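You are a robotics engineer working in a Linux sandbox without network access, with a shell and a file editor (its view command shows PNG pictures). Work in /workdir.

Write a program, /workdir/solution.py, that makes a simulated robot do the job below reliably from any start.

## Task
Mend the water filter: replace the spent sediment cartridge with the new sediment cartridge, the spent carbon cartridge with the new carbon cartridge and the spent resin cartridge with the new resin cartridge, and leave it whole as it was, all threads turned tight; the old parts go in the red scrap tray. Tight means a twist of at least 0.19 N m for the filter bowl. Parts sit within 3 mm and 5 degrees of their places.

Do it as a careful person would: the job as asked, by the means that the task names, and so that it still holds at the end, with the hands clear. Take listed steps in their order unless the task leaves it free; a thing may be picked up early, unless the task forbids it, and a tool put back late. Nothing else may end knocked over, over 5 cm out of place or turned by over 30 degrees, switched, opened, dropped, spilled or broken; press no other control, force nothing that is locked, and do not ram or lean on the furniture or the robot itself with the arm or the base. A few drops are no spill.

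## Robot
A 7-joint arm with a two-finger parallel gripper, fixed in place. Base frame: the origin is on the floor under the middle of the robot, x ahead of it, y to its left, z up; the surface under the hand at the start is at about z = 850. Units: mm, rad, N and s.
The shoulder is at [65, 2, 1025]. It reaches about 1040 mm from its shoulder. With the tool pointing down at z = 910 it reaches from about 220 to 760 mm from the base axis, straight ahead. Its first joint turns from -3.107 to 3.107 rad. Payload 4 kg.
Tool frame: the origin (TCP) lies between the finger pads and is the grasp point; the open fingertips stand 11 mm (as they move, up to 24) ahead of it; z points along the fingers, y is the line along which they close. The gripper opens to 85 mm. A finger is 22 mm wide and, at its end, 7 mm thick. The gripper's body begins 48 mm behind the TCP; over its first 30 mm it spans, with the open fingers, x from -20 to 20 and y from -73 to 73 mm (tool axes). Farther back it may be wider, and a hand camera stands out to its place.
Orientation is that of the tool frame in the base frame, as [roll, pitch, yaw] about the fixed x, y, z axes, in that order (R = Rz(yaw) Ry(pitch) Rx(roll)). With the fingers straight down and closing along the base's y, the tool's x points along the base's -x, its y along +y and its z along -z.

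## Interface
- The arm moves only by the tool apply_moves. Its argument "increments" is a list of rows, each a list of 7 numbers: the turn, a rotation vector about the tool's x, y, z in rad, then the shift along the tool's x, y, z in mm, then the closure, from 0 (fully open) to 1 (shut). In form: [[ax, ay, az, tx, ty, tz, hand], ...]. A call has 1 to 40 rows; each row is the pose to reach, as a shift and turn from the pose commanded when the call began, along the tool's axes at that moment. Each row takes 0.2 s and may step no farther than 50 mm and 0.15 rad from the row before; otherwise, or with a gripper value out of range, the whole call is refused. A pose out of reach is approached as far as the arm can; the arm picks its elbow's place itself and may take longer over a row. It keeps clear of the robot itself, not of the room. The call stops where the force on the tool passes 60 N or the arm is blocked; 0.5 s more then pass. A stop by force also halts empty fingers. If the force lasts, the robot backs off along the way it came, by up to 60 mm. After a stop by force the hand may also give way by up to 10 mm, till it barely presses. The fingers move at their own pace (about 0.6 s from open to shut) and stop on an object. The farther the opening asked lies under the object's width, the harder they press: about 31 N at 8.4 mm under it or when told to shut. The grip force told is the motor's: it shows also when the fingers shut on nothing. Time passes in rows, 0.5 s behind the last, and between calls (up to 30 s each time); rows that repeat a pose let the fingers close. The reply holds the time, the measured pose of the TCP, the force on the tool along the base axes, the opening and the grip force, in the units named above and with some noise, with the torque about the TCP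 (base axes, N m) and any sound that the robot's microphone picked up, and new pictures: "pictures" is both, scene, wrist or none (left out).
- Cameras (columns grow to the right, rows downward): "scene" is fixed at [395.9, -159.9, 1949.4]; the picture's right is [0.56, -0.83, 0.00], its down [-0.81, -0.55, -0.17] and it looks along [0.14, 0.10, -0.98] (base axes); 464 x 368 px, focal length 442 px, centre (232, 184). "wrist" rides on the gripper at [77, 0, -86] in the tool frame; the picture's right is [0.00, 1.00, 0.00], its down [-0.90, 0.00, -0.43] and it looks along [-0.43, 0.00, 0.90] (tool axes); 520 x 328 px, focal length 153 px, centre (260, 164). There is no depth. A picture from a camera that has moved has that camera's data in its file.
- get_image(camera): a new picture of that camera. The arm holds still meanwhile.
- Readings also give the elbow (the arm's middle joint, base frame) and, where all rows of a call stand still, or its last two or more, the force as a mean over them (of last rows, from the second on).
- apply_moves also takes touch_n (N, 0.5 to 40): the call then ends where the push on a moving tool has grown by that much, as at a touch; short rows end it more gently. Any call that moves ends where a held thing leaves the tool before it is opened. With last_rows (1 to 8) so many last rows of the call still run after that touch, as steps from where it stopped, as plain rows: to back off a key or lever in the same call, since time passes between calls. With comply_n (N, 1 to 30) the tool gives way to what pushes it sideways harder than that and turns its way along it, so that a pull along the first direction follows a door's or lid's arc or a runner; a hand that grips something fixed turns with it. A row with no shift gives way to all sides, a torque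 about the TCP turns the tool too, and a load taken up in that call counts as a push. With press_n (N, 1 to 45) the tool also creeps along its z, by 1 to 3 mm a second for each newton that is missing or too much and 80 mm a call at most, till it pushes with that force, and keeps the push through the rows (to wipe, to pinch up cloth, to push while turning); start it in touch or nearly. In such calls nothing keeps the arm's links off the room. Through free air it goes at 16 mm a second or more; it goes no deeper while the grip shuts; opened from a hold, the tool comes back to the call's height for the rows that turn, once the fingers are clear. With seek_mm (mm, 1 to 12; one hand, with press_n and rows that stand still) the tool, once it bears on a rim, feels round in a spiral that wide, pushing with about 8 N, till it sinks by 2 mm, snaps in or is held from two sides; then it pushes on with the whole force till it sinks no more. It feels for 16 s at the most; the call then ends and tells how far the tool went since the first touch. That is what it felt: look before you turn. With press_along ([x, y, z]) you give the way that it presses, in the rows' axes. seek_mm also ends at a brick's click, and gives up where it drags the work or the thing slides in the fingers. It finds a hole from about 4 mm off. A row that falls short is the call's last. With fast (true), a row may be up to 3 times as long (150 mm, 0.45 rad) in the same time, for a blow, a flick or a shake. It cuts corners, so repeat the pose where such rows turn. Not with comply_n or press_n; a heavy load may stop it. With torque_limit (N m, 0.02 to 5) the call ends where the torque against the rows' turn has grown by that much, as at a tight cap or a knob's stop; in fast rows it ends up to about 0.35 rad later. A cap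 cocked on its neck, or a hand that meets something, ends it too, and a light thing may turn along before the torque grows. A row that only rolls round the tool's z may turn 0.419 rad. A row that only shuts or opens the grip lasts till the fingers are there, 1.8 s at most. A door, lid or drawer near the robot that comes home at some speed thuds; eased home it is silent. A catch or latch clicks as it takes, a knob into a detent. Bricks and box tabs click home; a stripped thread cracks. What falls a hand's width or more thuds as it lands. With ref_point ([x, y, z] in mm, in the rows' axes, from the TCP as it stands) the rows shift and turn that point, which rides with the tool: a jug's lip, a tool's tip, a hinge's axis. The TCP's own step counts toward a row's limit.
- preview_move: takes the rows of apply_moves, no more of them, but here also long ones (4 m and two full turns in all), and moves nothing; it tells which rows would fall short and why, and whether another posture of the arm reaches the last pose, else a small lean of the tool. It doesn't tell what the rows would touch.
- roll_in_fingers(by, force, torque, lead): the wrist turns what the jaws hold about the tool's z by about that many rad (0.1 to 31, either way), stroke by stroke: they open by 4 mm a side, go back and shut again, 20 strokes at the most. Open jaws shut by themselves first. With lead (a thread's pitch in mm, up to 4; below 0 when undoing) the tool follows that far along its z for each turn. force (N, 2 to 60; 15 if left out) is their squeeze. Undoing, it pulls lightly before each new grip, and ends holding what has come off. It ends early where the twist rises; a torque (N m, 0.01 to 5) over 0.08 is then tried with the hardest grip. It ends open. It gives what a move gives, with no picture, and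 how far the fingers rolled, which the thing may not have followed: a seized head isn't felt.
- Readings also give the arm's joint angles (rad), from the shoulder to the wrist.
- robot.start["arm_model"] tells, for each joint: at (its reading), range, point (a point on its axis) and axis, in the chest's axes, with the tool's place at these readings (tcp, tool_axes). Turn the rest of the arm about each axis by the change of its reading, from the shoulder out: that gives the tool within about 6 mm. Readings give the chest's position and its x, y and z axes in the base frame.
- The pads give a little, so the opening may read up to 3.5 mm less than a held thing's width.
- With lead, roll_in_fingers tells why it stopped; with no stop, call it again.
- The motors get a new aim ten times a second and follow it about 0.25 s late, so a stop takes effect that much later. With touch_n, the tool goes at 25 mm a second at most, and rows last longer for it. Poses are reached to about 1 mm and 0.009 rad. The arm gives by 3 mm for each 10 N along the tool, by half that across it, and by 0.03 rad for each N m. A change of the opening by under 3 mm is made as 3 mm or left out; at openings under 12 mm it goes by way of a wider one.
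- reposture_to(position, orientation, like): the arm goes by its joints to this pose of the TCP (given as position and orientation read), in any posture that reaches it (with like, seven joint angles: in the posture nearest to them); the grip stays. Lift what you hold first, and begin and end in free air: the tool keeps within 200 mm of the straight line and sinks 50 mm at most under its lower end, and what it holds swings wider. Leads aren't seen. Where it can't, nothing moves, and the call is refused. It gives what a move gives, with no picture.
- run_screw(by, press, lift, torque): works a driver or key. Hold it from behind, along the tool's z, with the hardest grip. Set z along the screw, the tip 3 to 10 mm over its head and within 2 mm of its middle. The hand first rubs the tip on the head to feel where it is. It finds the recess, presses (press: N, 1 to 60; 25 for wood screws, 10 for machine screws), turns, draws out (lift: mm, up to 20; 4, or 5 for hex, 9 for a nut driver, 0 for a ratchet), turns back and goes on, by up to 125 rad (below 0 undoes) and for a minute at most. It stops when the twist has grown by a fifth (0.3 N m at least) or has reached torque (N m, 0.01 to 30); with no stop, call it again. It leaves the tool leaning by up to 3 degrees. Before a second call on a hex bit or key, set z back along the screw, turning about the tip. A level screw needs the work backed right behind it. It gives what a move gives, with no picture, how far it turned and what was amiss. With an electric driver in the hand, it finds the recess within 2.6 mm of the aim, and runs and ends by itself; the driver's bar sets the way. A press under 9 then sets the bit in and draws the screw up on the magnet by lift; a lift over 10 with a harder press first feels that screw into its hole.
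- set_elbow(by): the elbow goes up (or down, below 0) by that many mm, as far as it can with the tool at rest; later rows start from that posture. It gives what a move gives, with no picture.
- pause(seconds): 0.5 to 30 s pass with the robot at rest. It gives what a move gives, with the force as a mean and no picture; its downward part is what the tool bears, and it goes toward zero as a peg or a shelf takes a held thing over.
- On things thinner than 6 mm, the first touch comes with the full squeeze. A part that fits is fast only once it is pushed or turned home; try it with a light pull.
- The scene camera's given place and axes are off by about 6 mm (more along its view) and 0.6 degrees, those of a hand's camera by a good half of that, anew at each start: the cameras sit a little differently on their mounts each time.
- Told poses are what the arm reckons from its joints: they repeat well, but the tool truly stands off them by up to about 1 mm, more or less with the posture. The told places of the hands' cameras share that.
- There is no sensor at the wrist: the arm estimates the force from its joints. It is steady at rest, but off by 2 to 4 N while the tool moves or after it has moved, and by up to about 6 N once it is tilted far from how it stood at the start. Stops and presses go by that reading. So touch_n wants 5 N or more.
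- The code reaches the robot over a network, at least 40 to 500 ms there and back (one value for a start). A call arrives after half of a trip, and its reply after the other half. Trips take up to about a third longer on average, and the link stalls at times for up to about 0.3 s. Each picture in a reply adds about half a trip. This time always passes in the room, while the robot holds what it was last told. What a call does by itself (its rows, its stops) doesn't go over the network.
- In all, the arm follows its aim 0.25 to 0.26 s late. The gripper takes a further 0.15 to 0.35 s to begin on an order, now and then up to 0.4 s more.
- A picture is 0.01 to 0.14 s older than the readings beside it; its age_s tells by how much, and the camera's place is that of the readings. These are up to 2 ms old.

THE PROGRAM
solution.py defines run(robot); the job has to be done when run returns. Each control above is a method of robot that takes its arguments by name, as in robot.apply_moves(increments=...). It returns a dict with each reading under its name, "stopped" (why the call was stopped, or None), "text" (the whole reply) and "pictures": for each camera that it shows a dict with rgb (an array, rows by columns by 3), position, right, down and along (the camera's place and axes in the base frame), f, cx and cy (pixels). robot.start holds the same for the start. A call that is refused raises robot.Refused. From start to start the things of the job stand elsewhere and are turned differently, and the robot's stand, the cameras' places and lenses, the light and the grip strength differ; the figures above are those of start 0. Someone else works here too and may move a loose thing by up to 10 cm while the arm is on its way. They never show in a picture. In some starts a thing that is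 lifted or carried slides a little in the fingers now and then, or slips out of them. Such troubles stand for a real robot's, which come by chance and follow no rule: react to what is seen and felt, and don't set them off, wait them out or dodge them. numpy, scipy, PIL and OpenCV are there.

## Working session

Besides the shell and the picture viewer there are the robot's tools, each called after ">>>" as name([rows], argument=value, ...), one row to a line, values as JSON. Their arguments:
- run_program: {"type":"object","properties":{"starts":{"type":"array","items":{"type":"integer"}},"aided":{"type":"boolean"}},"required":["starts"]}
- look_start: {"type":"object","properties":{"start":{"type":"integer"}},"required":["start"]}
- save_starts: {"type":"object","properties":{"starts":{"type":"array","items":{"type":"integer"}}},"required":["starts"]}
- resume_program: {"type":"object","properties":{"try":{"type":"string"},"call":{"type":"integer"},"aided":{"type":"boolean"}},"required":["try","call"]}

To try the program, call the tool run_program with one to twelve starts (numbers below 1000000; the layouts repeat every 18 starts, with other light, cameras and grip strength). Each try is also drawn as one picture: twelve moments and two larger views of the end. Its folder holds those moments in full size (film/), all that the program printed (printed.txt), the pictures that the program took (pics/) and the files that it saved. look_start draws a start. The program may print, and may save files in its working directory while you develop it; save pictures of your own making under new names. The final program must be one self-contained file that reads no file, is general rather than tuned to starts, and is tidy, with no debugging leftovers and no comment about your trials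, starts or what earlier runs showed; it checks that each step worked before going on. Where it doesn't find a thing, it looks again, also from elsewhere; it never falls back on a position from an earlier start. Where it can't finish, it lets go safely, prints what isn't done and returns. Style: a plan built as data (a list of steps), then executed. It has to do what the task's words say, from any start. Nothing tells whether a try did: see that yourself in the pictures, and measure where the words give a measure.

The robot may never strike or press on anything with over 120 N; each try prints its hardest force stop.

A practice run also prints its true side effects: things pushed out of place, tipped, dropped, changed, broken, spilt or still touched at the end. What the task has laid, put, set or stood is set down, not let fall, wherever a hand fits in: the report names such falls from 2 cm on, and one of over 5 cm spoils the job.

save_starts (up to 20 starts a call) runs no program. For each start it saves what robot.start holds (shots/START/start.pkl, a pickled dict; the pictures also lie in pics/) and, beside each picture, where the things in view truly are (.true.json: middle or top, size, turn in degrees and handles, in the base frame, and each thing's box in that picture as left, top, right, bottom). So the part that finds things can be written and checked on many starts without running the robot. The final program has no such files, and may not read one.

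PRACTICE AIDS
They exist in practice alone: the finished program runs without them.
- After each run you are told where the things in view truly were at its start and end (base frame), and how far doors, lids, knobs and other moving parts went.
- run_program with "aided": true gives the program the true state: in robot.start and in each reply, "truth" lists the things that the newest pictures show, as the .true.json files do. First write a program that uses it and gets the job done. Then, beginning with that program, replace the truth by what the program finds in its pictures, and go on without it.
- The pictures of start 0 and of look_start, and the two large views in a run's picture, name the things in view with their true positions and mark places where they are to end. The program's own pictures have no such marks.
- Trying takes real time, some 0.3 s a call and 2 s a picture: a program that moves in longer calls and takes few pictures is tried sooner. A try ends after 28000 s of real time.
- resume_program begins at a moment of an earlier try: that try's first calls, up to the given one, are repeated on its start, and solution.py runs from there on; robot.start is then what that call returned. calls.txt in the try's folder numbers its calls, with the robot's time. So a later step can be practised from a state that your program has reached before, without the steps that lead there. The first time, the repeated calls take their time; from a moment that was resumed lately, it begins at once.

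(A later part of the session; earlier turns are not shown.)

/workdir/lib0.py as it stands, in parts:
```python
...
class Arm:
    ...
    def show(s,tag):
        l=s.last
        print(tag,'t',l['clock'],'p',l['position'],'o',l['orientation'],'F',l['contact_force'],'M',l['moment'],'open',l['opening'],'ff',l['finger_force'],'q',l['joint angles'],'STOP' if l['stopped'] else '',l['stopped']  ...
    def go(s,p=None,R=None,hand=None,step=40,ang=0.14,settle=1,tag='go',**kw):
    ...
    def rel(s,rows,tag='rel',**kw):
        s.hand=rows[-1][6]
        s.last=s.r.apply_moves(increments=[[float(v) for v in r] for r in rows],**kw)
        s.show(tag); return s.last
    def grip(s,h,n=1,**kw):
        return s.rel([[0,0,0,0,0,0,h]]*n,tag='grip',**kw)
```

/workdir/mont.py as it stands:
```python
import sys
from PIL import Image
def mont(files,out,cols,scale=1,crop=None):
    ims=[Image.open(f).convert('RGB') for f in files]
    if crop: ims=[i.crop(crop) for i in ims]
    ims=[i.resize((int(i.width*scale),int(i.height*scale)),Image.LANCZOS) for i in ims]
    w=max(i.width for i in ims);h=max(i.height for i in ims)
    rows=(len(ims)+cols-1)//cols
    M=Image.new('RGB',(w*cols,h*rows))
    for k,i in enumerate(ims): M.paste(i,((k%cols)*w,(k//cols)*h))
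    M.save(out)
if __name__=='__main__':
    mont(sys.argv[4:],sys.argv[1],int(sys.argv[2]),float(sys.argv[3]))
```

View /workdir/v/a.png

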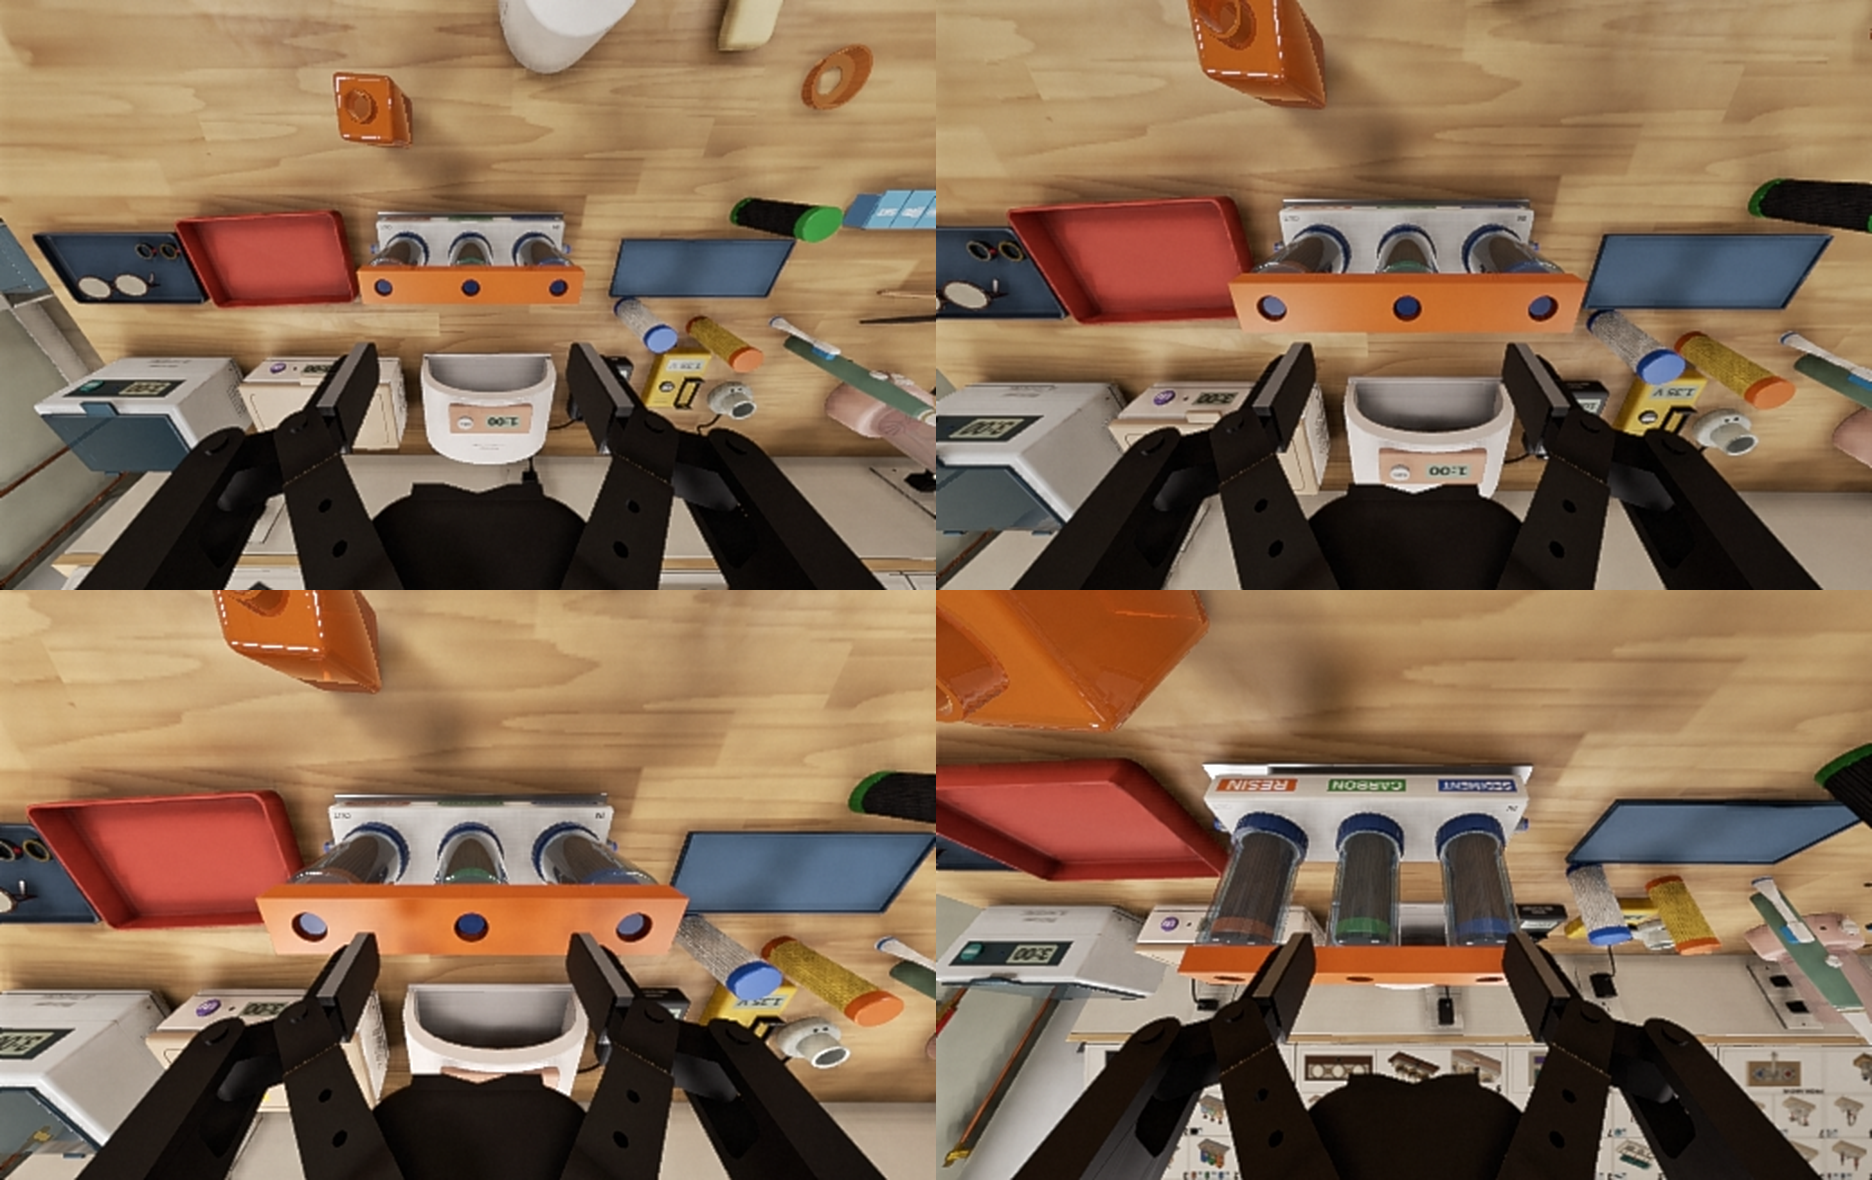

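View /workdir/v/b.png

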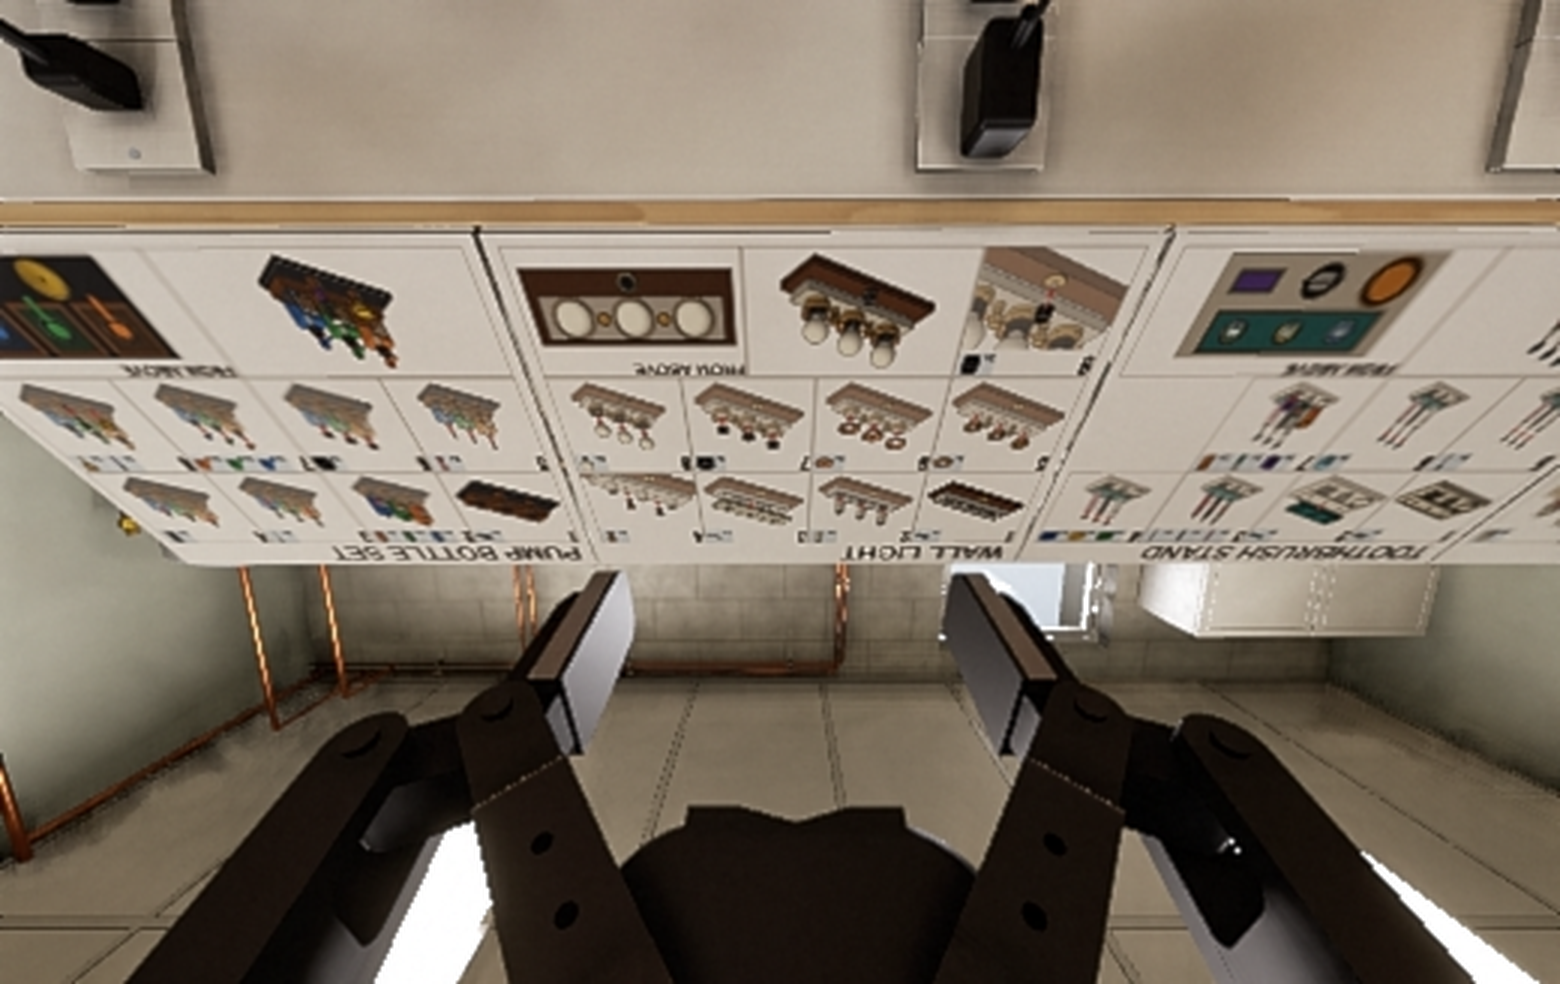

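```bash
cd /workdir; python3 -c "
from mont import mont
mont(['runs/002_start0/pics/005_wrist.png'],'v/c.png',1,6,(120,80,440,240))"
cat > kin.py <<'E'
import numpy as np, pickle
from scipy.spatial.transform import Rotation as Rot
class Kin:
    def __init__(s,st):
        m=st['arm_model']; s.at=np.array(m['at']); s.rng=np.array(m['range']); s.pt=np.array(m['point']); s.ax=np.array(m['axis'])
        s.ax/=np.linalg.norm(s.ax,axis=1)[:,None]
        s.tcp=np.array(m['tcp']); s.R=np.array(m['tool_axes']).T
        s.c=np.array(st['chest position']); s.C=np.array(st['chest axes']).T
    def fk(s,q,full=False):
        R=np.eye(3);t=np.zeros(3);P=[];A=[]
        for i in range(7):
            P.append(R@s.pt[i]+t);A.append(R@s.ax[i])
            Ri=Rot.from_rotvec(s.ax[i]*(q[i]-s.at[i])).as_matrix()
            t=t+R@(s.pt[i]-Ri@s.pt[i]);R=R@Ri
        p=s.C@(R@s.tcp+t)+s.c; Rt=s.C@R@s.R
        if full: return p,Rt,np.array(P)@s.C.T+s.c,np.array(A)@s.C.T
        return p,Rt
if __name__=='__main__':
    np.set_printoptions(precision=3,suppress=True)
    st=pickle.load(open('shots/0/start.pkl','rb'));k=Kin(st)
    p,R,P,A=k.fk(np.zeros(7),True);print(p,R,P,A,sep='\n')
    for s in range(18):
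        d=pickle.load(open(f'shots/{s}/start.pkl','rb'))
        print(s,k.fk(d['joint angles'])[0]-d['position'],d['elbow'],d['chest position'])
E
python3 kin.py
```

```text
[  59.932    1.059 2069.256]
[[-1.  0. -0.]
 [-0. -1. -0.]
 [-0. -0.  1.]]
[[  60.      -0.076  896.3  ]
 [  60.01    -5.489 1024.7  ]
 [  60.022  -11.819 1235.119]
 [  60.017   -5.495 1445.449]
 [  60.007    0.91  1653.86 ]
 [  59.951    1.039 1759.753]
 [  59.945    1.167 1927.255]]
[[ 0.  0.  1.]
 [-0.  1.  0.]
 [ 0.  0. -1.]
 [-0.  1.  0.]
 [ 0.  0. -1.]
 [-0.  1.  0.]
 [ 0.  0. -1.]]
0 [0.125 0.152 0.072] [150.8, -170.8, 1399.1] [0.0, -0.1, 1024.7]
1 [-0.189  0.177 -0.131] [168.0, 205.0, 1375.9] [-0.1, 0.0, 1024.9]
2 [ 0.153 -0.031 -0.036] [148.0, 42.0, 1434.2] [0.1, -0.1, 1024.8]
3 [-0.058 -0.048 -0.111] [69.0, -7.0, 1444.9] [0.2, -0.1, 1025.0]
4 [-0.134 -0.195 -0.625] [141.2, -61.9, 1433.2] [-0.1, -0.1, 1024.8]
5 [ 0.125 -0.251 -0.344] [147.9, -143.9, 1411.0] [0.1, 0.0, 1024.8]
6 [ 0.034 -0.287 -0.019] [239.1, -22.1, 1404.9] [0.1, 0.0, 1024.8]
7 [-0.031  0.273 -0.094] [70.0, -22.0, 1445.2] [0.1, -0.2, 1024.9]
8 [-0.108 -0.112 -0.014] [147.1, -139.2, 1413.1] [-0.1, 0.1, 1024.7]
9 [0.093 0.064 0.032] [135.8, -140.0, 1414.0] [-0.0, 0.1, 1024.7]
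10 [-0.225 -0.359  0.174] [67.0, -41.9, 1443.1] [-0.1, 0.1, 1025.1]
11 [-0.509 -0.002  0.154] [74.2, 3.0, 1444.9] [0.0, -0.1, 1024.8]
12 [-0.589 -0.775 -0.062] [138.1, -20.0, 1438.0] [-0.1, 0.1, 1024.7]
13 [-0.389  0.182 -0.387] [137.1, -115.0, 1421.9] [0.1, -0.1, 1024.7]
14 [-0.281  0.287  0.205] [149.0, -148.2, 1408.0] [0.1, 0.1, 1024.8]
15 [ 0.089  0.056 -0.118] [82.0, -21.1, 1445.0] [0.0, -0.1, 1024.9]
16 [-0.077 -0.099  0.168] [163.8, -1.9, 1431.9] [0.1, 0.1, 1024.7]
17 [ 0.187 -0.374 -0.117] [112.0, -113.2, 1426.9] [0.1, 0.1, 1024.6]
```

View /workdir/v/c.png

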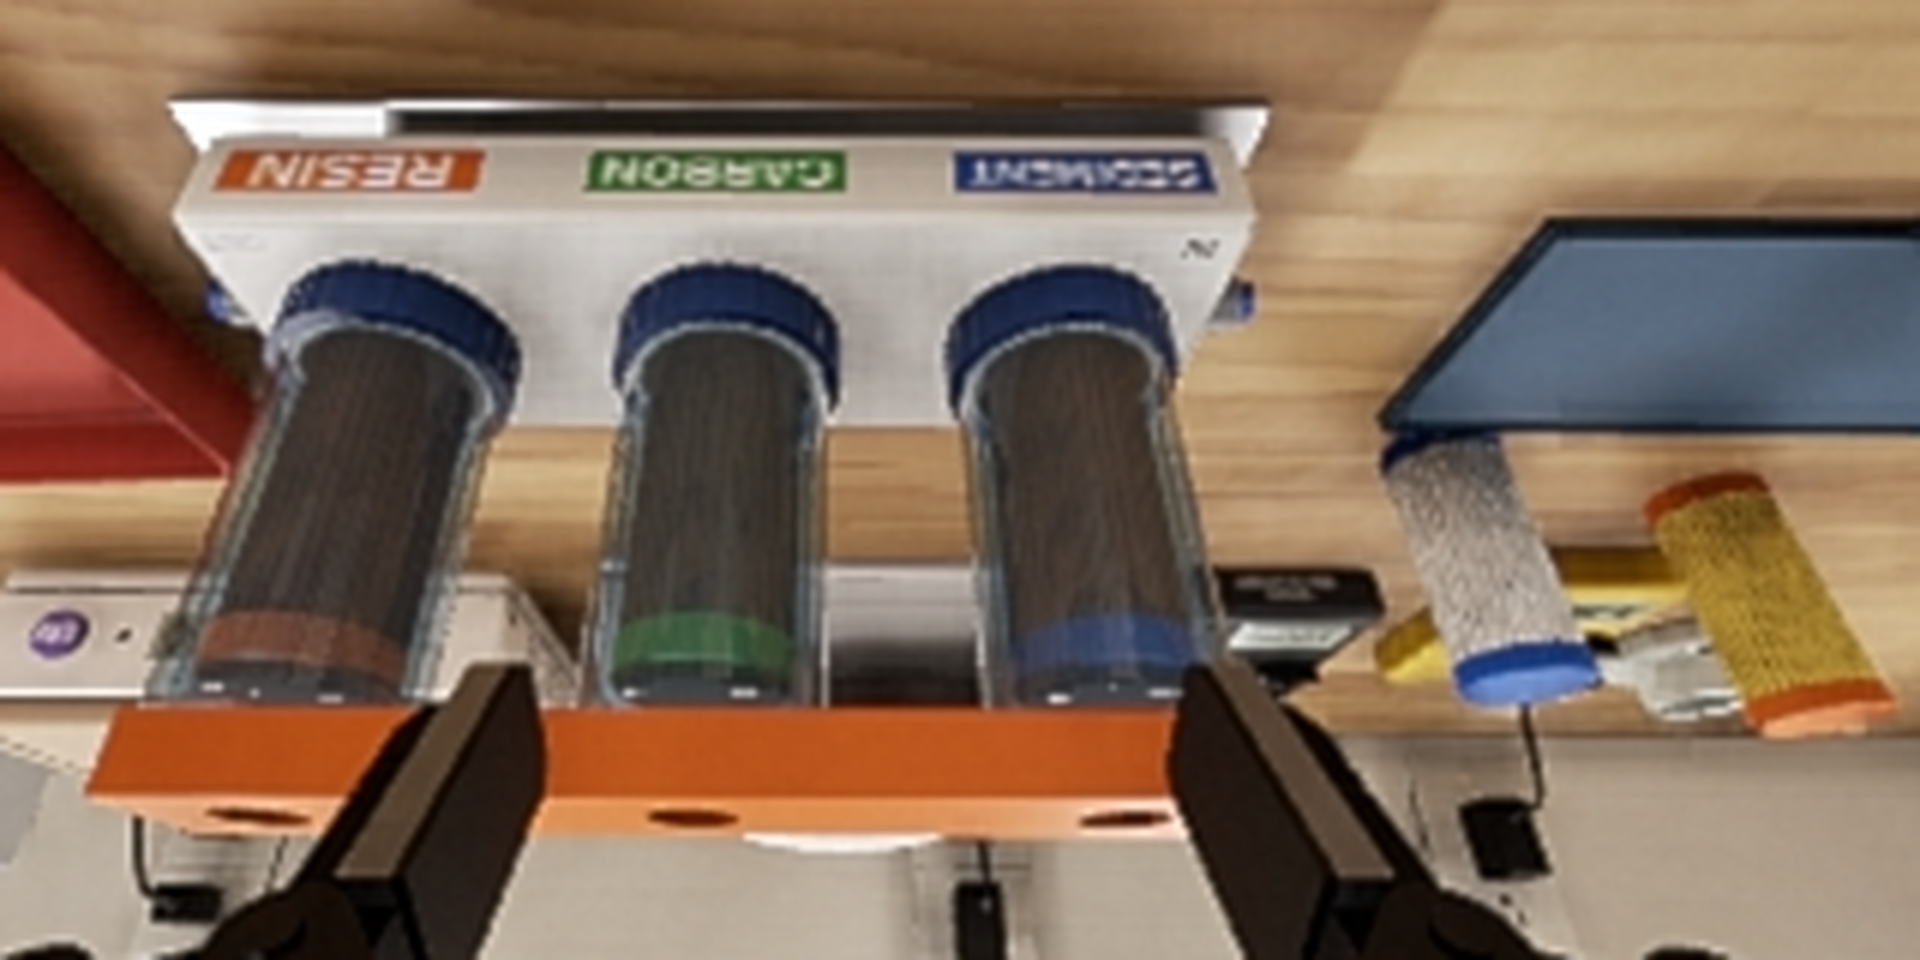

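```bash
cd /workdir; cat >> lib0.py <<'E'
def ori(head, lean=0.0):
    """tool down, camera on the side 'head'; lean>0 tips the fingers away from the camera side"""
    return (Rot.from_euler('z',head)*Rot.from_euler('y',lean)*Rot.from_matrix(np.diag([1.,-1,-1]))).as_matrix()
def wrap(a): return (a+np.pi)%(2*np.pi)-np.pi
def repost(a,p,head):
    q1=np.arctan2(p[1],p[0]-60)
    a.last=a.r.reposture_to(position=[float(v) for v in p],orientation=[float(v) for v in Rot.from_matrix(ori(head)).as_euler('xyz')],like=[float(q1),0.4,0,1.1,0,1.6,float(wrap(head-q1))])
    a.show('repost')
def truth(l,name):
    return [t for t in l['truth'] if t['name']==name]
E
cat lib0.py > solution.py; cat >> solution.py <<'E'
def run(robot):
    a=Arm(robot)
    H=np.pi/2
    repost(a,[585,-44,1150],H)
    print(a.last['text'])
    a.go([600,400,1200],ori(H))
    a.go([700,450,1200],ori(np.pi*0.95,1.2),pictures='wrist')
    a.go([850,450,1200],ori(np.pi*0.95,1.2),pictures='wrist')
    a.go([600,400,1200],ori(H))
    repost(a,[585,-44,1150],H)
    a.go([585,-44,1060],ori(H),pictures='wrist')
    a.go([585,-44,1030],ori(H),hand=0.3,settle=3,pictures='wrist')
    a.go([585,-44,1009],ori(H),step=10,touch_n=8,settle=0)
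    a.go([585,-44,1009],ori(H),pictures='wrist')
    a.grip(1.0,pictures='wrist')
    print(a.last['text'])
    for k in range(6):
        a.rel([[0,0,0,0,0,-3,1]]*3,tag='lift')
    a.go([585,-44,1080],ori(H),pictures='both')
    a.go([460,120,1080],ori(H),pictures='both')
    a.go([460,120,900],ori(H),pictures='both')
    a.go([460,120,860],ori(H),step=5,touch_n=6,settle=0,pictures='both')
    print(a.last['text'])
    a.grip(0.3,pictures='both')
    a.go([460,120,1080],ori(H),pictures='both')
    a.go([585,38,1060],ori(H),hand=0,pictures='both')
    a.go([585,38,1020],ori(H),hand=0,pictures='both')
    a.go([585,38,978],ori(H),step=10,touch_n=8,settle=0)
    a.go([585,38,978],ori(H),pictures='both')
    a.grip(0.5,pictures='both')
    a.last=robot.roll_in_fingers(by=-6.28,force=30,lead=-3,torque=1.0); a.show('roll'); print(a.last['text'])
    print(robot.get_image(camera='wrist')['truth'])
E
```

```text
(no output)
```

>>> run_program(starts=[0], aided=true)

```text
start 0: the program ran to its end; ended at 93 s after 30 calls; force stops 0; side effects: none; picture: runs/003_start0/film.png
truly, at the start (base frame, mm): water filter base middle [585.0, -44.0, 876.0], turned -90.0 degrees; new sediment cartridge middle [685.0, 203.0, 896.0], turned -127.0 degrees; new carbon cartridge middle [538.0, 329.0, 896.0], turned -125.0 degrees; new resin cartridge middle [719.0, 329.0, 896.0], turned -13.0 degrees; steady bar middle [585.0, -44.0, 995.0], turned -90.0 degrees; filter bowl middle [585.0, 38.0, 943.0], turned -90.0 degrees; filter bowl middle [585.0, -44.0, 943.0], turned -90.0 degrees; filter bowl middle [585.0, -126.0, 943.0], turned -90.0 degrees; spent sediment cartridge middle [585.0, 38.0, 932.0], turned -90.0 degrees; spent carbon cartridge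 middle [585.0, -44.0, 932.0], turned -90.0 degrees; spent resin cartridge middle [585.0, -126.0, 932.0], turned -90.0 degrees; red scrap tray top [605.0, -321.0, 854.0], turned -87.0 degrees; toilet roll middle [335.0, 40.0, 900.0], turned -77.0 degrees; empty shampoo bottle middle [435.0, -140.0, 907.0], turned -93.0 degrees; guest soap middle [335.0, 240.0, 862.0], turned -88.0 degrees
truly, at the end (base frame, mm): water filter base middle [585.0, -44.0, 876.0], turned -90.0 degrees; new sediment cartridge middle [685.0, 203.0, 896.0], turned -127.0 degrees; new carbon cartridge middle [538.0, 329.0, 896.0], turned -125.0 degrees; new resin cartridge middle [719.0, 329.0, 896.0], turned -13.0 degrees; steady bar middle [460.0, 119.0, 858.0], turned -90.0 degrees; filter bowl middle [585.0, 38.0, 946.0], turned -90.0 degrees; filter bowl middle [585.0, -44.0, 943.0], turned -90.0 degrees; filter bowl middle [585.0, -126.0, 943.0], turned -90.0 degrees; spent sediment cartridge middle [585.0, 38.0, 932.0], turned -90.0 degrees; spent carbon cartridge middle [585.0, -44.0, 932.0], turned -90.0 degrees; spent resin cartridge middle [585.0, -126.0, 932.0], turned -90.0 degrees; red scrap tray top [605.0, -321.0, 854.0], turned -87.0 degrees; empty shampoo bottle middle [435.0, -140.0, 907.0], turned -93.0 degrees; nail lamp start button middle [817.0, -51.0, 958.0], slid to -0.0 (shut 0.0, open 3.0); toilet roll middle [335.0, 40.0, 900.0], turned -77.0 degrees; new cartridge tray middle [620.0, 290.0, 854.0], turned -90.0 degrees
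truly, parts that move: nail lamp start button slides from 0 (shut) to 3 (open) mm: -0 at the start, -0 to -0 on the way, -0 at the end; battery tester button slides from 0 (shut) to 3 (open) mm: -0 at the start, -0 to -0 on the way, -0 at the end; saturday lid of the weekly pill box turns from 0 (shut) to 120 (open) degrees: -0 at the start, -0 to -0 on the way, -0 at the end
9, 1371.9]
chest position: [0.0, -0.1, 1024.7]
chest axes: [[1.0, 0.0, 0.0], [0.0, 1.0, 0.0], [0.0, 0.0, 1.0]]
fingers rolled: -6.283
strokes: 4
[{'name': 'water filter base', 'centre': [585.0, -44.0, 876.0], 'size': [268.0, 92.0, 52.0], 'yaw': -90.0, 'tilt': 0, 'foot_top_z': [850.0, 902.0]}, {'name': 'new sediment cartridge', 'centre': [685.0, 203.0, 896.0], 'size': [38.0, 38.0, 92.0], 'yaw': -127.0, 'tilt': 0, 'foot_top_z': [850.0, 942.0]}, {'name': 'new carbon cartridge', 'centre': [538.0, 329.0, 896.0], 'size': [38.0, 38.0, 92.0], 'yaw': -125.0, 'tilt': 0, 'foot_top_z': [850.0, 942.0]}, {'name': 'new resin cartridge', 'centre': [719.0, 329.0, 896.0], 'size': [38.0, 38.0, 92.0], 'yaw': -13.0, 'tilt': 0, 'foot_top_z': [850.0, 942.0]}, {'name': 'steady bar', 'centre': [460.0, 119.0, 858.0], 'size': [208.0, 34.0, 16.0], 'yaw': -90.0, 'tilt': 0, 'foot_top_z': [850.0, 866.0]}, {'name': 'filter bowl', 'centre': [585.0, 38.0, 946.0], 'size': [56.0, 56.0, 113.0], 'yaw': -90.0, 'tilt': 0, 'foot_top_z': [889.0, 1002.0]}, {'name': 'filter bowl', 'centre': [585.0, -44.0, 943.0], 'size': [56.0, 56.0, 113.0], 'yaw': -90.0, 'tilt': 0, 'foot_top_z': [886.0, 999.0]}, {'name': 'filter bowl', 'centre': [585.0, -126.0, 943.0], 'size': [56.0, 56.0, 113.0], 'yaw': -90.0, 'tilt': 0, 'foot_top_z': [886.0, 999.0]}, {'name': 'spent sediment cartridge', 'centre': [585.0, 38.0, 932.0], 'size': [38.0, 38.0, 92.0], 'yaw': -90.0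, 'tilt': 0, 'foot_top_z': [886.0, 978.0]}, {'name': 'spent carbon cartridge', 'centre': [585.0, -44.0, 932.0], 'size': [38.0, 38.0, 92.0], 'yaw': -90.0, 'tilt': 0, 'foot_top_z': [886.0, 978.0]}, {'name': 'spent resin cartridge', 'centre': [585.0, -126.0, 932.0], 'size': [38.0, 38.0, 92.0], 'yaw': -90.0, 'tilt': 0, 'foot_top_z': [886.0, 978.0]}, {'name': 'red scrap tray', 'top': [605.0, -321.0, 854.0], 'size': [196.0, 116.0], 'yaw': -87.0}, {'name': 'empty shampoo bottle', 'centre': [435.0, -140.0, 907.0], 'size': [52.0, 52.0, 114.0], 'yaw': -93.0, 'tilt': 0, 'foot_top_z': [850.0, 964.0]}, {'name': 'nail lamp start button', 'centre': [817.0, -51.0, 958.0], 'handles': [[817.0, -51.0, 961.0]], 'moves': 'slides', 'axis': [0.0, 0.0, -1.0], 'now': -0.0, 'shut_open': [0.0, 3.0]}, {'name': 'toilet roll', 'centre': [335.0, 40.0, 900.0], 'size': [105.0, 103.0, 100.0], 'yaw': -77.0, 'tilt': 0, 'foot_top_z': [850.0, 950.0]}, {'name': 'new cartridge tray', 'centre': [620.0, 290.0, 854.0], 'size': [240.0, 90.0, 9.0], 'yaw': -90.0, 'tilt': 0, 'foot_top_z': [850.0, 859.0]}]
```

```bash
cd /workdir; R=runs/003_start0; grep -v "^\[{\|^chest\|^joint \|^elbow" $R/printed.txt | cut -c1-230; ls $R/pics/*wrist.png | xargs -n1 basename | tr '\n' ' '; python3 mont.py v/a.png 1 3 $(ls $R/pics/*wrist.png | sed -n 3p)
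```

```text
repost t 5.9 p [585.4, -44.3, 1149.6] o [3.14, -0.002, 1.569] F [-1.7, 0.9, -0.6] M [-0.17, -0.27, -0.1] open 85.0 ff 0.0 q [-0.026, 0.555, 0.148, 0.771, -0.082, 1.819, 1.702]  
clock: 5.9
position: [585.4, -44.3, 1149.6]
orientation: [3.14, -0.002, 1.569]
contact_force: [-1.7, 0.9, -0.6]
moment: [-0.17, -0.27, -0.1]
opening: 85.0
finger_force: 0.0
go t 8.1 p [591.2, 189.3, 1176.7] o [3.129, -0.007, 1.569] F [-1.1, 0.4, -1.3] M [-0.09, -0.31, 0.03] open 85.0 ff 0.1 q [0.358, 0.737, 0.103, 0.337, -0.08, 2.056, 1.248]  
go t 11.5 p [699.6, 451.2, 1199.9] o [3.135, 1.204, 2.976] F [-0.8, -1.9, -0.2] M [-0.03, -0.13, 0.22] open 85.0 ff 0.1 q [1.131, 0.796, 0.478, 0.846, 0.798, 0.977, 1.813]  
go t 14.9 p [811.2, 448.6, 1200.2] o [3.134, 1.204, 2.984] F [-0.2, -1.2, 0.0] M [-0.07, -0.08, 0.18] open 85.0 ff 0.1 q [0.817, 1.155, 0.433, 0.021, 0.525, 1.204, 2.201]  
go t 16.2 p [808.5, 448.0, 1199.2] o [3.117, 1.197, 2.96] F [-0.5, -1.3, -0.1] M [0.02, -0.05, 0.08] open 85.0 ff 0.1 q [0.822, 1.15, 0.433, 0.031, 0.527, 1.213, 2.189]  
repost t 19.8 p [585.0, -44.4, 1150.5] o [-3.142, -0.002, 1.571] F [0.1, 0.1, -1.4] M [-0.12, 0.02, 0.08] open 85.0 ff 0.0 q [-0.031, 0.555, 0.138, 0.766, -0.075, 1.824, 1.7]  
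go t 21.2 p [585.0, -43.7, 1059.2] o [-3.142, -0.002, 1.571] F [-0.9, -0.6, -0.7] M [0.16, -0.08, 0.08] open 85.0 ff 0.1 q [-0.023, 0.531, 0.119, 1.101, -0.061, 1.513, 1.7]  
go t 22.6 p [584.5, -44.4, 1029.9] o [-3.14, 0.007, 1.571] F [-0.7, 0.4, -0.8] M [-0.17, -0.04, 0.01] open 59.3 ff 0.0 q [-0.019, 0.536, 0.115, 1.185, -0.052, 1.424, 1.696]  
go t 24.0 p [585.0, -44.4, 1009.6] o [3.14, -0.005, 1.571] F [-0.4, 0.6, -1.0] M [-0.24, 0.01, -0.02] open 59.3 ff 0.0 q [-0.03, 0.546, 0.108, 1.234, -0.063, 1.365, 1.705]  
go t 25.0 p [585.3, -43.4, 1009.5] o [-3.141, 0.002, 1.571] F [0.4, -0.1, -0.5] M [-0.04, 0.23, 0.03] open 59.3 ff 0.0 q [-0.021, 0.548, 0.11, 1.232, -0.056, 1.365, 1.696]  
grip t 26.6 p [585.1, -43.3, 1011.5] o [3.138, 0.002, 1.571] F [0.1, 1.1, 3.8] M [-0.23, 0.23, 0.02] open 33.9 ff 30.4 q [-0.023, 0.545, 0.11, 1.23, -0.056, 1.367, 1.696]  
clock: 26.6
position: [585.1, -43.3, 1011.5]
orientation: [3.138, 0.002, 1.571]
contact_force: [0.1, 1.1, 3.8]
mean force: [0.23, 0.74, 2.47]
moment: [-0.23, 0.23, 0.02]
opening: 33.9
finger_force: 30.4
joints allow a turn about the tool's z of: [5.411, -2.094]
lift t 27.9 p [585.1, -43.3, 1011.5] o [3.138, 0.002, 1.571] F [1.0, 1.0, -0.9] M [-0.2, 0.14, 0.04] open 33.9 ff 31.1 q [-0.023, 0.545, 0.108, 1.232, -0.056, 1.367, 1.696]  
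lift t 29.0 p [585.1, -43.3, 1014.5] o [3.138, 0.002, 1.571] F [0.2, 0.0, -1.3] M [-0.1, 0.04, 0.11] open 33.9 ff 30.4 q [-0.023, 0.541, 0.108, 1.225, -0.056, 1.374, 1.696]  
lift t 30.2 p [584.9, -43.2, 1017.6] o [3.138, 0.002, 1.571] F [0.2, 0.4, -2.3] M [-0.05, 0.16, 0.04] open 33.9 ff 30.3 q [-0.023, 0.541, 0.108, 1.218, -0.054, 1.382, 1.696]  
lift t 31.3 p [585.1, -43.1, 1020.9] o [3.138, 0.002, 1.571] F [-0.5, 0.7, -2.4] M [-0.25, 0.0, -0.1] open 33.9 ff 30.5 q [-0.023, 0.539, 0.108, 1.21, -0.054, 1.393, 1.696]  
lift t 32.5 p [585.1, -43.0, 1023.7] o [3.138, 0.002, 1.571] F [-0.5, 1.9, -2.6] M [-0.42, -0.05, -0.1] open 33.9 ff 30.3 q [-0.023, 0.538, 0.108, 1.204, -0.054, 1.4, 1.695]  
lift t 33.6 p [585.0, -43.3, 1026.7] o [3.138, 0.002, 1.571] F [-0.4, 1.6, -1.6] M [-0.32, -0.09, 0.03] open 33.9 ff 31.0 q [-0.023, 0.536, 0.108, 1.196, -0.054, 1.408, 1.695]  
go t 34.8 p [585.6, -44.0, 1080.3] o [-3.135, 0.0, 1.571] F [-0.6, 0.7, -0.9] M [-0.07, 0.02, 0.08] open 33.9 ff 30.6 q [-0.033, 0.536, 0.105, 1.025, -0.052, 1.59, 1.693]  
go t 36.8 p [460.0, 120.5, 1079.7] o [3.138, -0.002, 1.571] F [0.0, -1.3, -1.2] M [0.11, -0.01, -0.03] open 33.9 ff 31.0 q [0.29, 0.253, 0.002, 1.456, -0.002, 1.429, 1.283]  
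go t 38.7 p [459.7, 118.7, 899.6] o [-3.14, 0.0, 1.571] F [-1.0, 0.6, -1.4] M [-0.08, -0.09, -0.03] open 33.9 ff 30.7 q [0.298, 0.426, 0.019, 1.831, -0.012, 0.887, 1.297]  
go t 40.8 p [460.2, 120.3, 874.2] o [3.142, -0.002, 1.571] F [-0.8, 1.5, -0.7] M [-0.18, -0.04, -0.05] open 33.9 ff 31.0 q [0.297, 0.468, 0.014, 1.862, -0.01, 0.812, 1.292] STOP stopped in row 7: the force on the tool changed by a
clock: 40.8
position: [460.2, 120.3, 874.2]
orientation: [3.142, -0.002, 1.571]
contact_force: [-0.8, 1.5, -0.7]
moment: [-0.18, -0.04, -0.05]
opening: 33.9
finger_force: 31.0
joints allow a turn about the tool's z of: [5.411, -2.793]
stopped in row 7: the force on the tool changed by as much as was asked; the commanded pose now lies on the row's line, as far along as the tool got
grip t 42.0 p [460.3, 120.2, 874.2] o [3.142, -0.002, 1.571] F [-0.7, 1.5, -1.0] M [-0.28, -0.04, -0.04] open 59.7 ff 0.0 q [0.297, 0.468, 0.014, 1.862, -0.01, 0.812, 1.292]  
go t 44.0 p [459.2, 120.5, 1080.1] o [3.142, -0.002, 1.571] F [-0.5, 1.1, -0.4] M [-0.15, -0.26, -0.04] open 59.7 ff 0.0 q [0.284, 0.253, -0.007, 1.454, 0.0, 1.435, 1.279]  
go t 45.6 p [585.4, 37.4, 1060.0] o [3.14, 0.007, 1.571] F [-0.5, 0.3, -0.6] M [-0.14, -0.19, 0.08] open 85.0 ff 0.1 q [0.113, 0.529, 0.077, 1.103, -0.031, 1.511, 1.525]  
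go t 46.9 p [584.6, 38.0, 1020.4] o [-3.14, 0.0, 1.571] F [0.2, -0.2, -0.6] M [0.03, 0.09, 0.03] open 85.0 ff 0.0 q [0.106, 0.541, 0.066, 1.208, -0.035, 1.396, 1.527]  
go t 49.2 p [585.4, 38.2, 977.8] o [-3.14, 0.0, 1.571] F [0.0, 0.5, -1.4] M [-0.29, 0.03, 0.11] open 85.0 ff 0.1 q [0.105, 0.567, 0.059, 1.3, -0.033, 1.278, 1.527]  
go t 50.2 p [585.4, 38.2, 978.3] o [-3.14, 0.0, 1.571] F [0.0, 0.5, -1.4] M [-0.29, 0.03, 0.11] open 85.0 ff 0.0 q [0.105, 0.567, 0.059, 1.3, -0.033, 1.278, 1.527]  
grip t 51.6 p [585.5, 38.4, 978.7] o [-3.14, 0.0, 1.571] F [-0.1, 0.5, -1.1] M [-0.22, -0.04, 0.07] open 49.9 ff 23.4 q [0.105, 0.567, 0.059, 1.3, -0.033, 1.278, 1.527]  
roll t 93.2 p [585.4, 37.5, 981.4] o [-3.131, 0.0, 1.56] F [0.6, 0.1, -0.4] M [-0.17, 0.05, 0.05] open 74.5 ff 0.0 q [-0.133, 0.604, -0.363, 1.271, 0.209, 1.314, 1.335]  
clock: 93.2
position: [585.4, 37.5, 981.4]
orientation: [-3.131, 0.0, 1.56]
contact_force: [0.6, 0.1, -0.4]
mean force: [0.6, 0.08, -0.43]
moment: [-0.17, 0.05, 0.05]
opening: 74.5
finger_force: 0.0
fingers rolled: -6.283
strokes: 4
000_wrist.png 004_wrist.png 006_wrist.png 010_wrist.png 011_wrist.png 013_wrist.png 015_wrist.png 023_wrist.png 024_wrist.png 025_wrist.png 026_wrist.png 027_wrist.png 028_wrist.png 029_wrist.png 030_wrist.png 032_wrist.png 033_wrist.png 036_wrist.png 
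```

View /workdir/v/a.png

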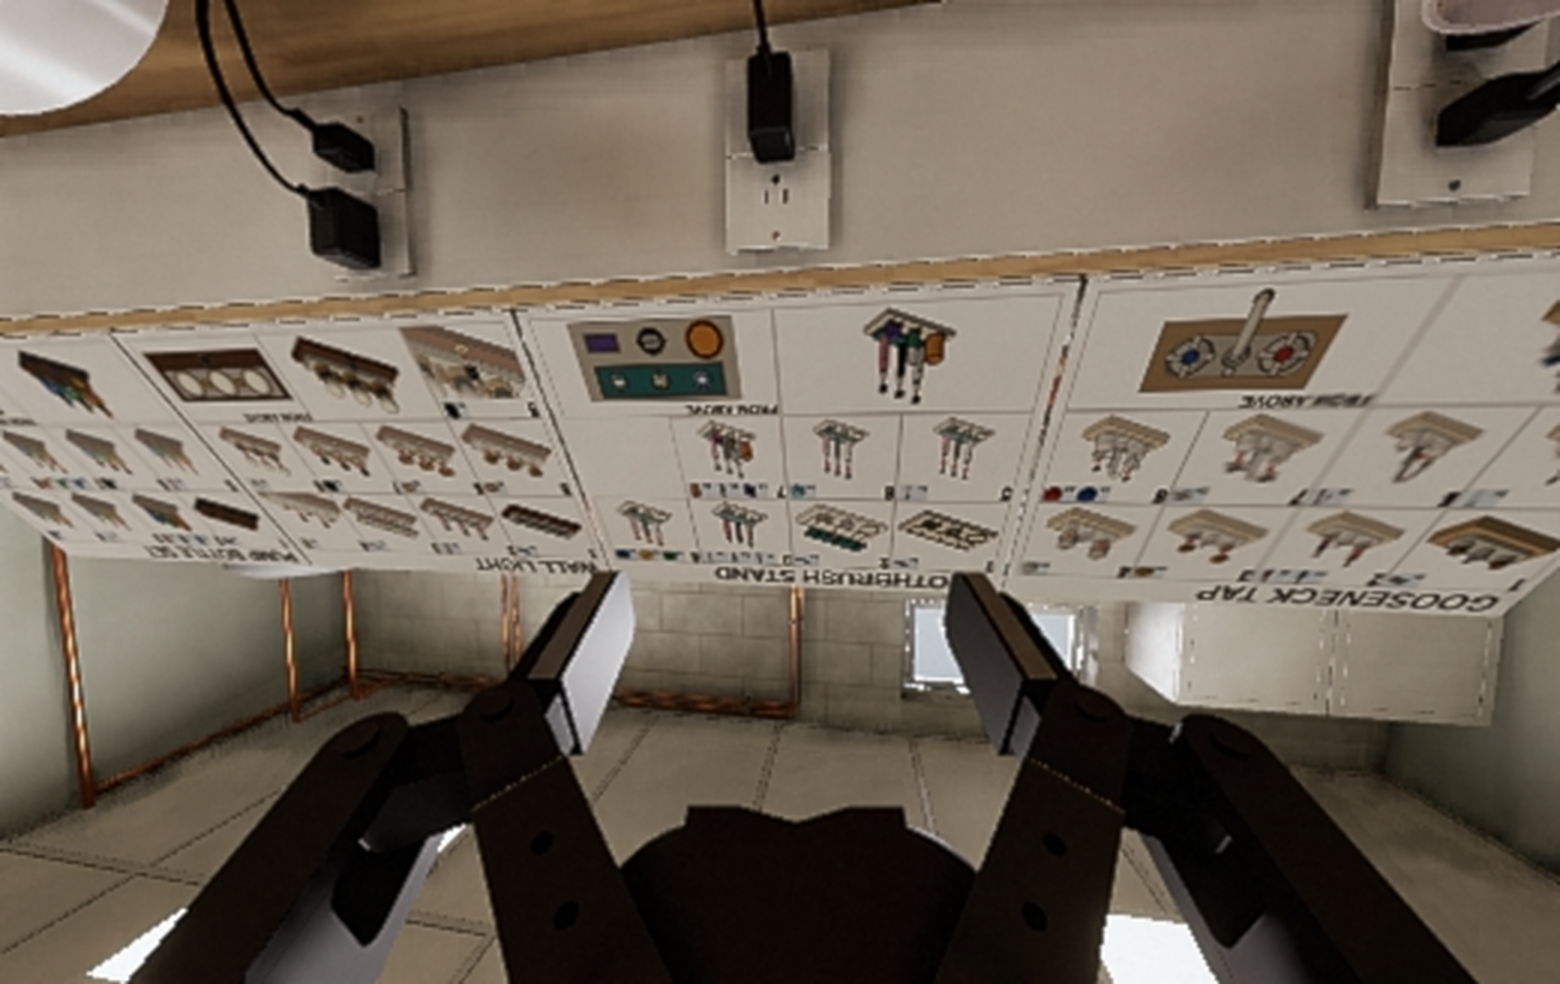

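```bash
cd /workdir; P=runs/003_start0/pics; python3 mont.py v/a.png 2 1.8 $P/0{10,15,23,29,30,33}_wrist.png
```

```text
(no output)
```

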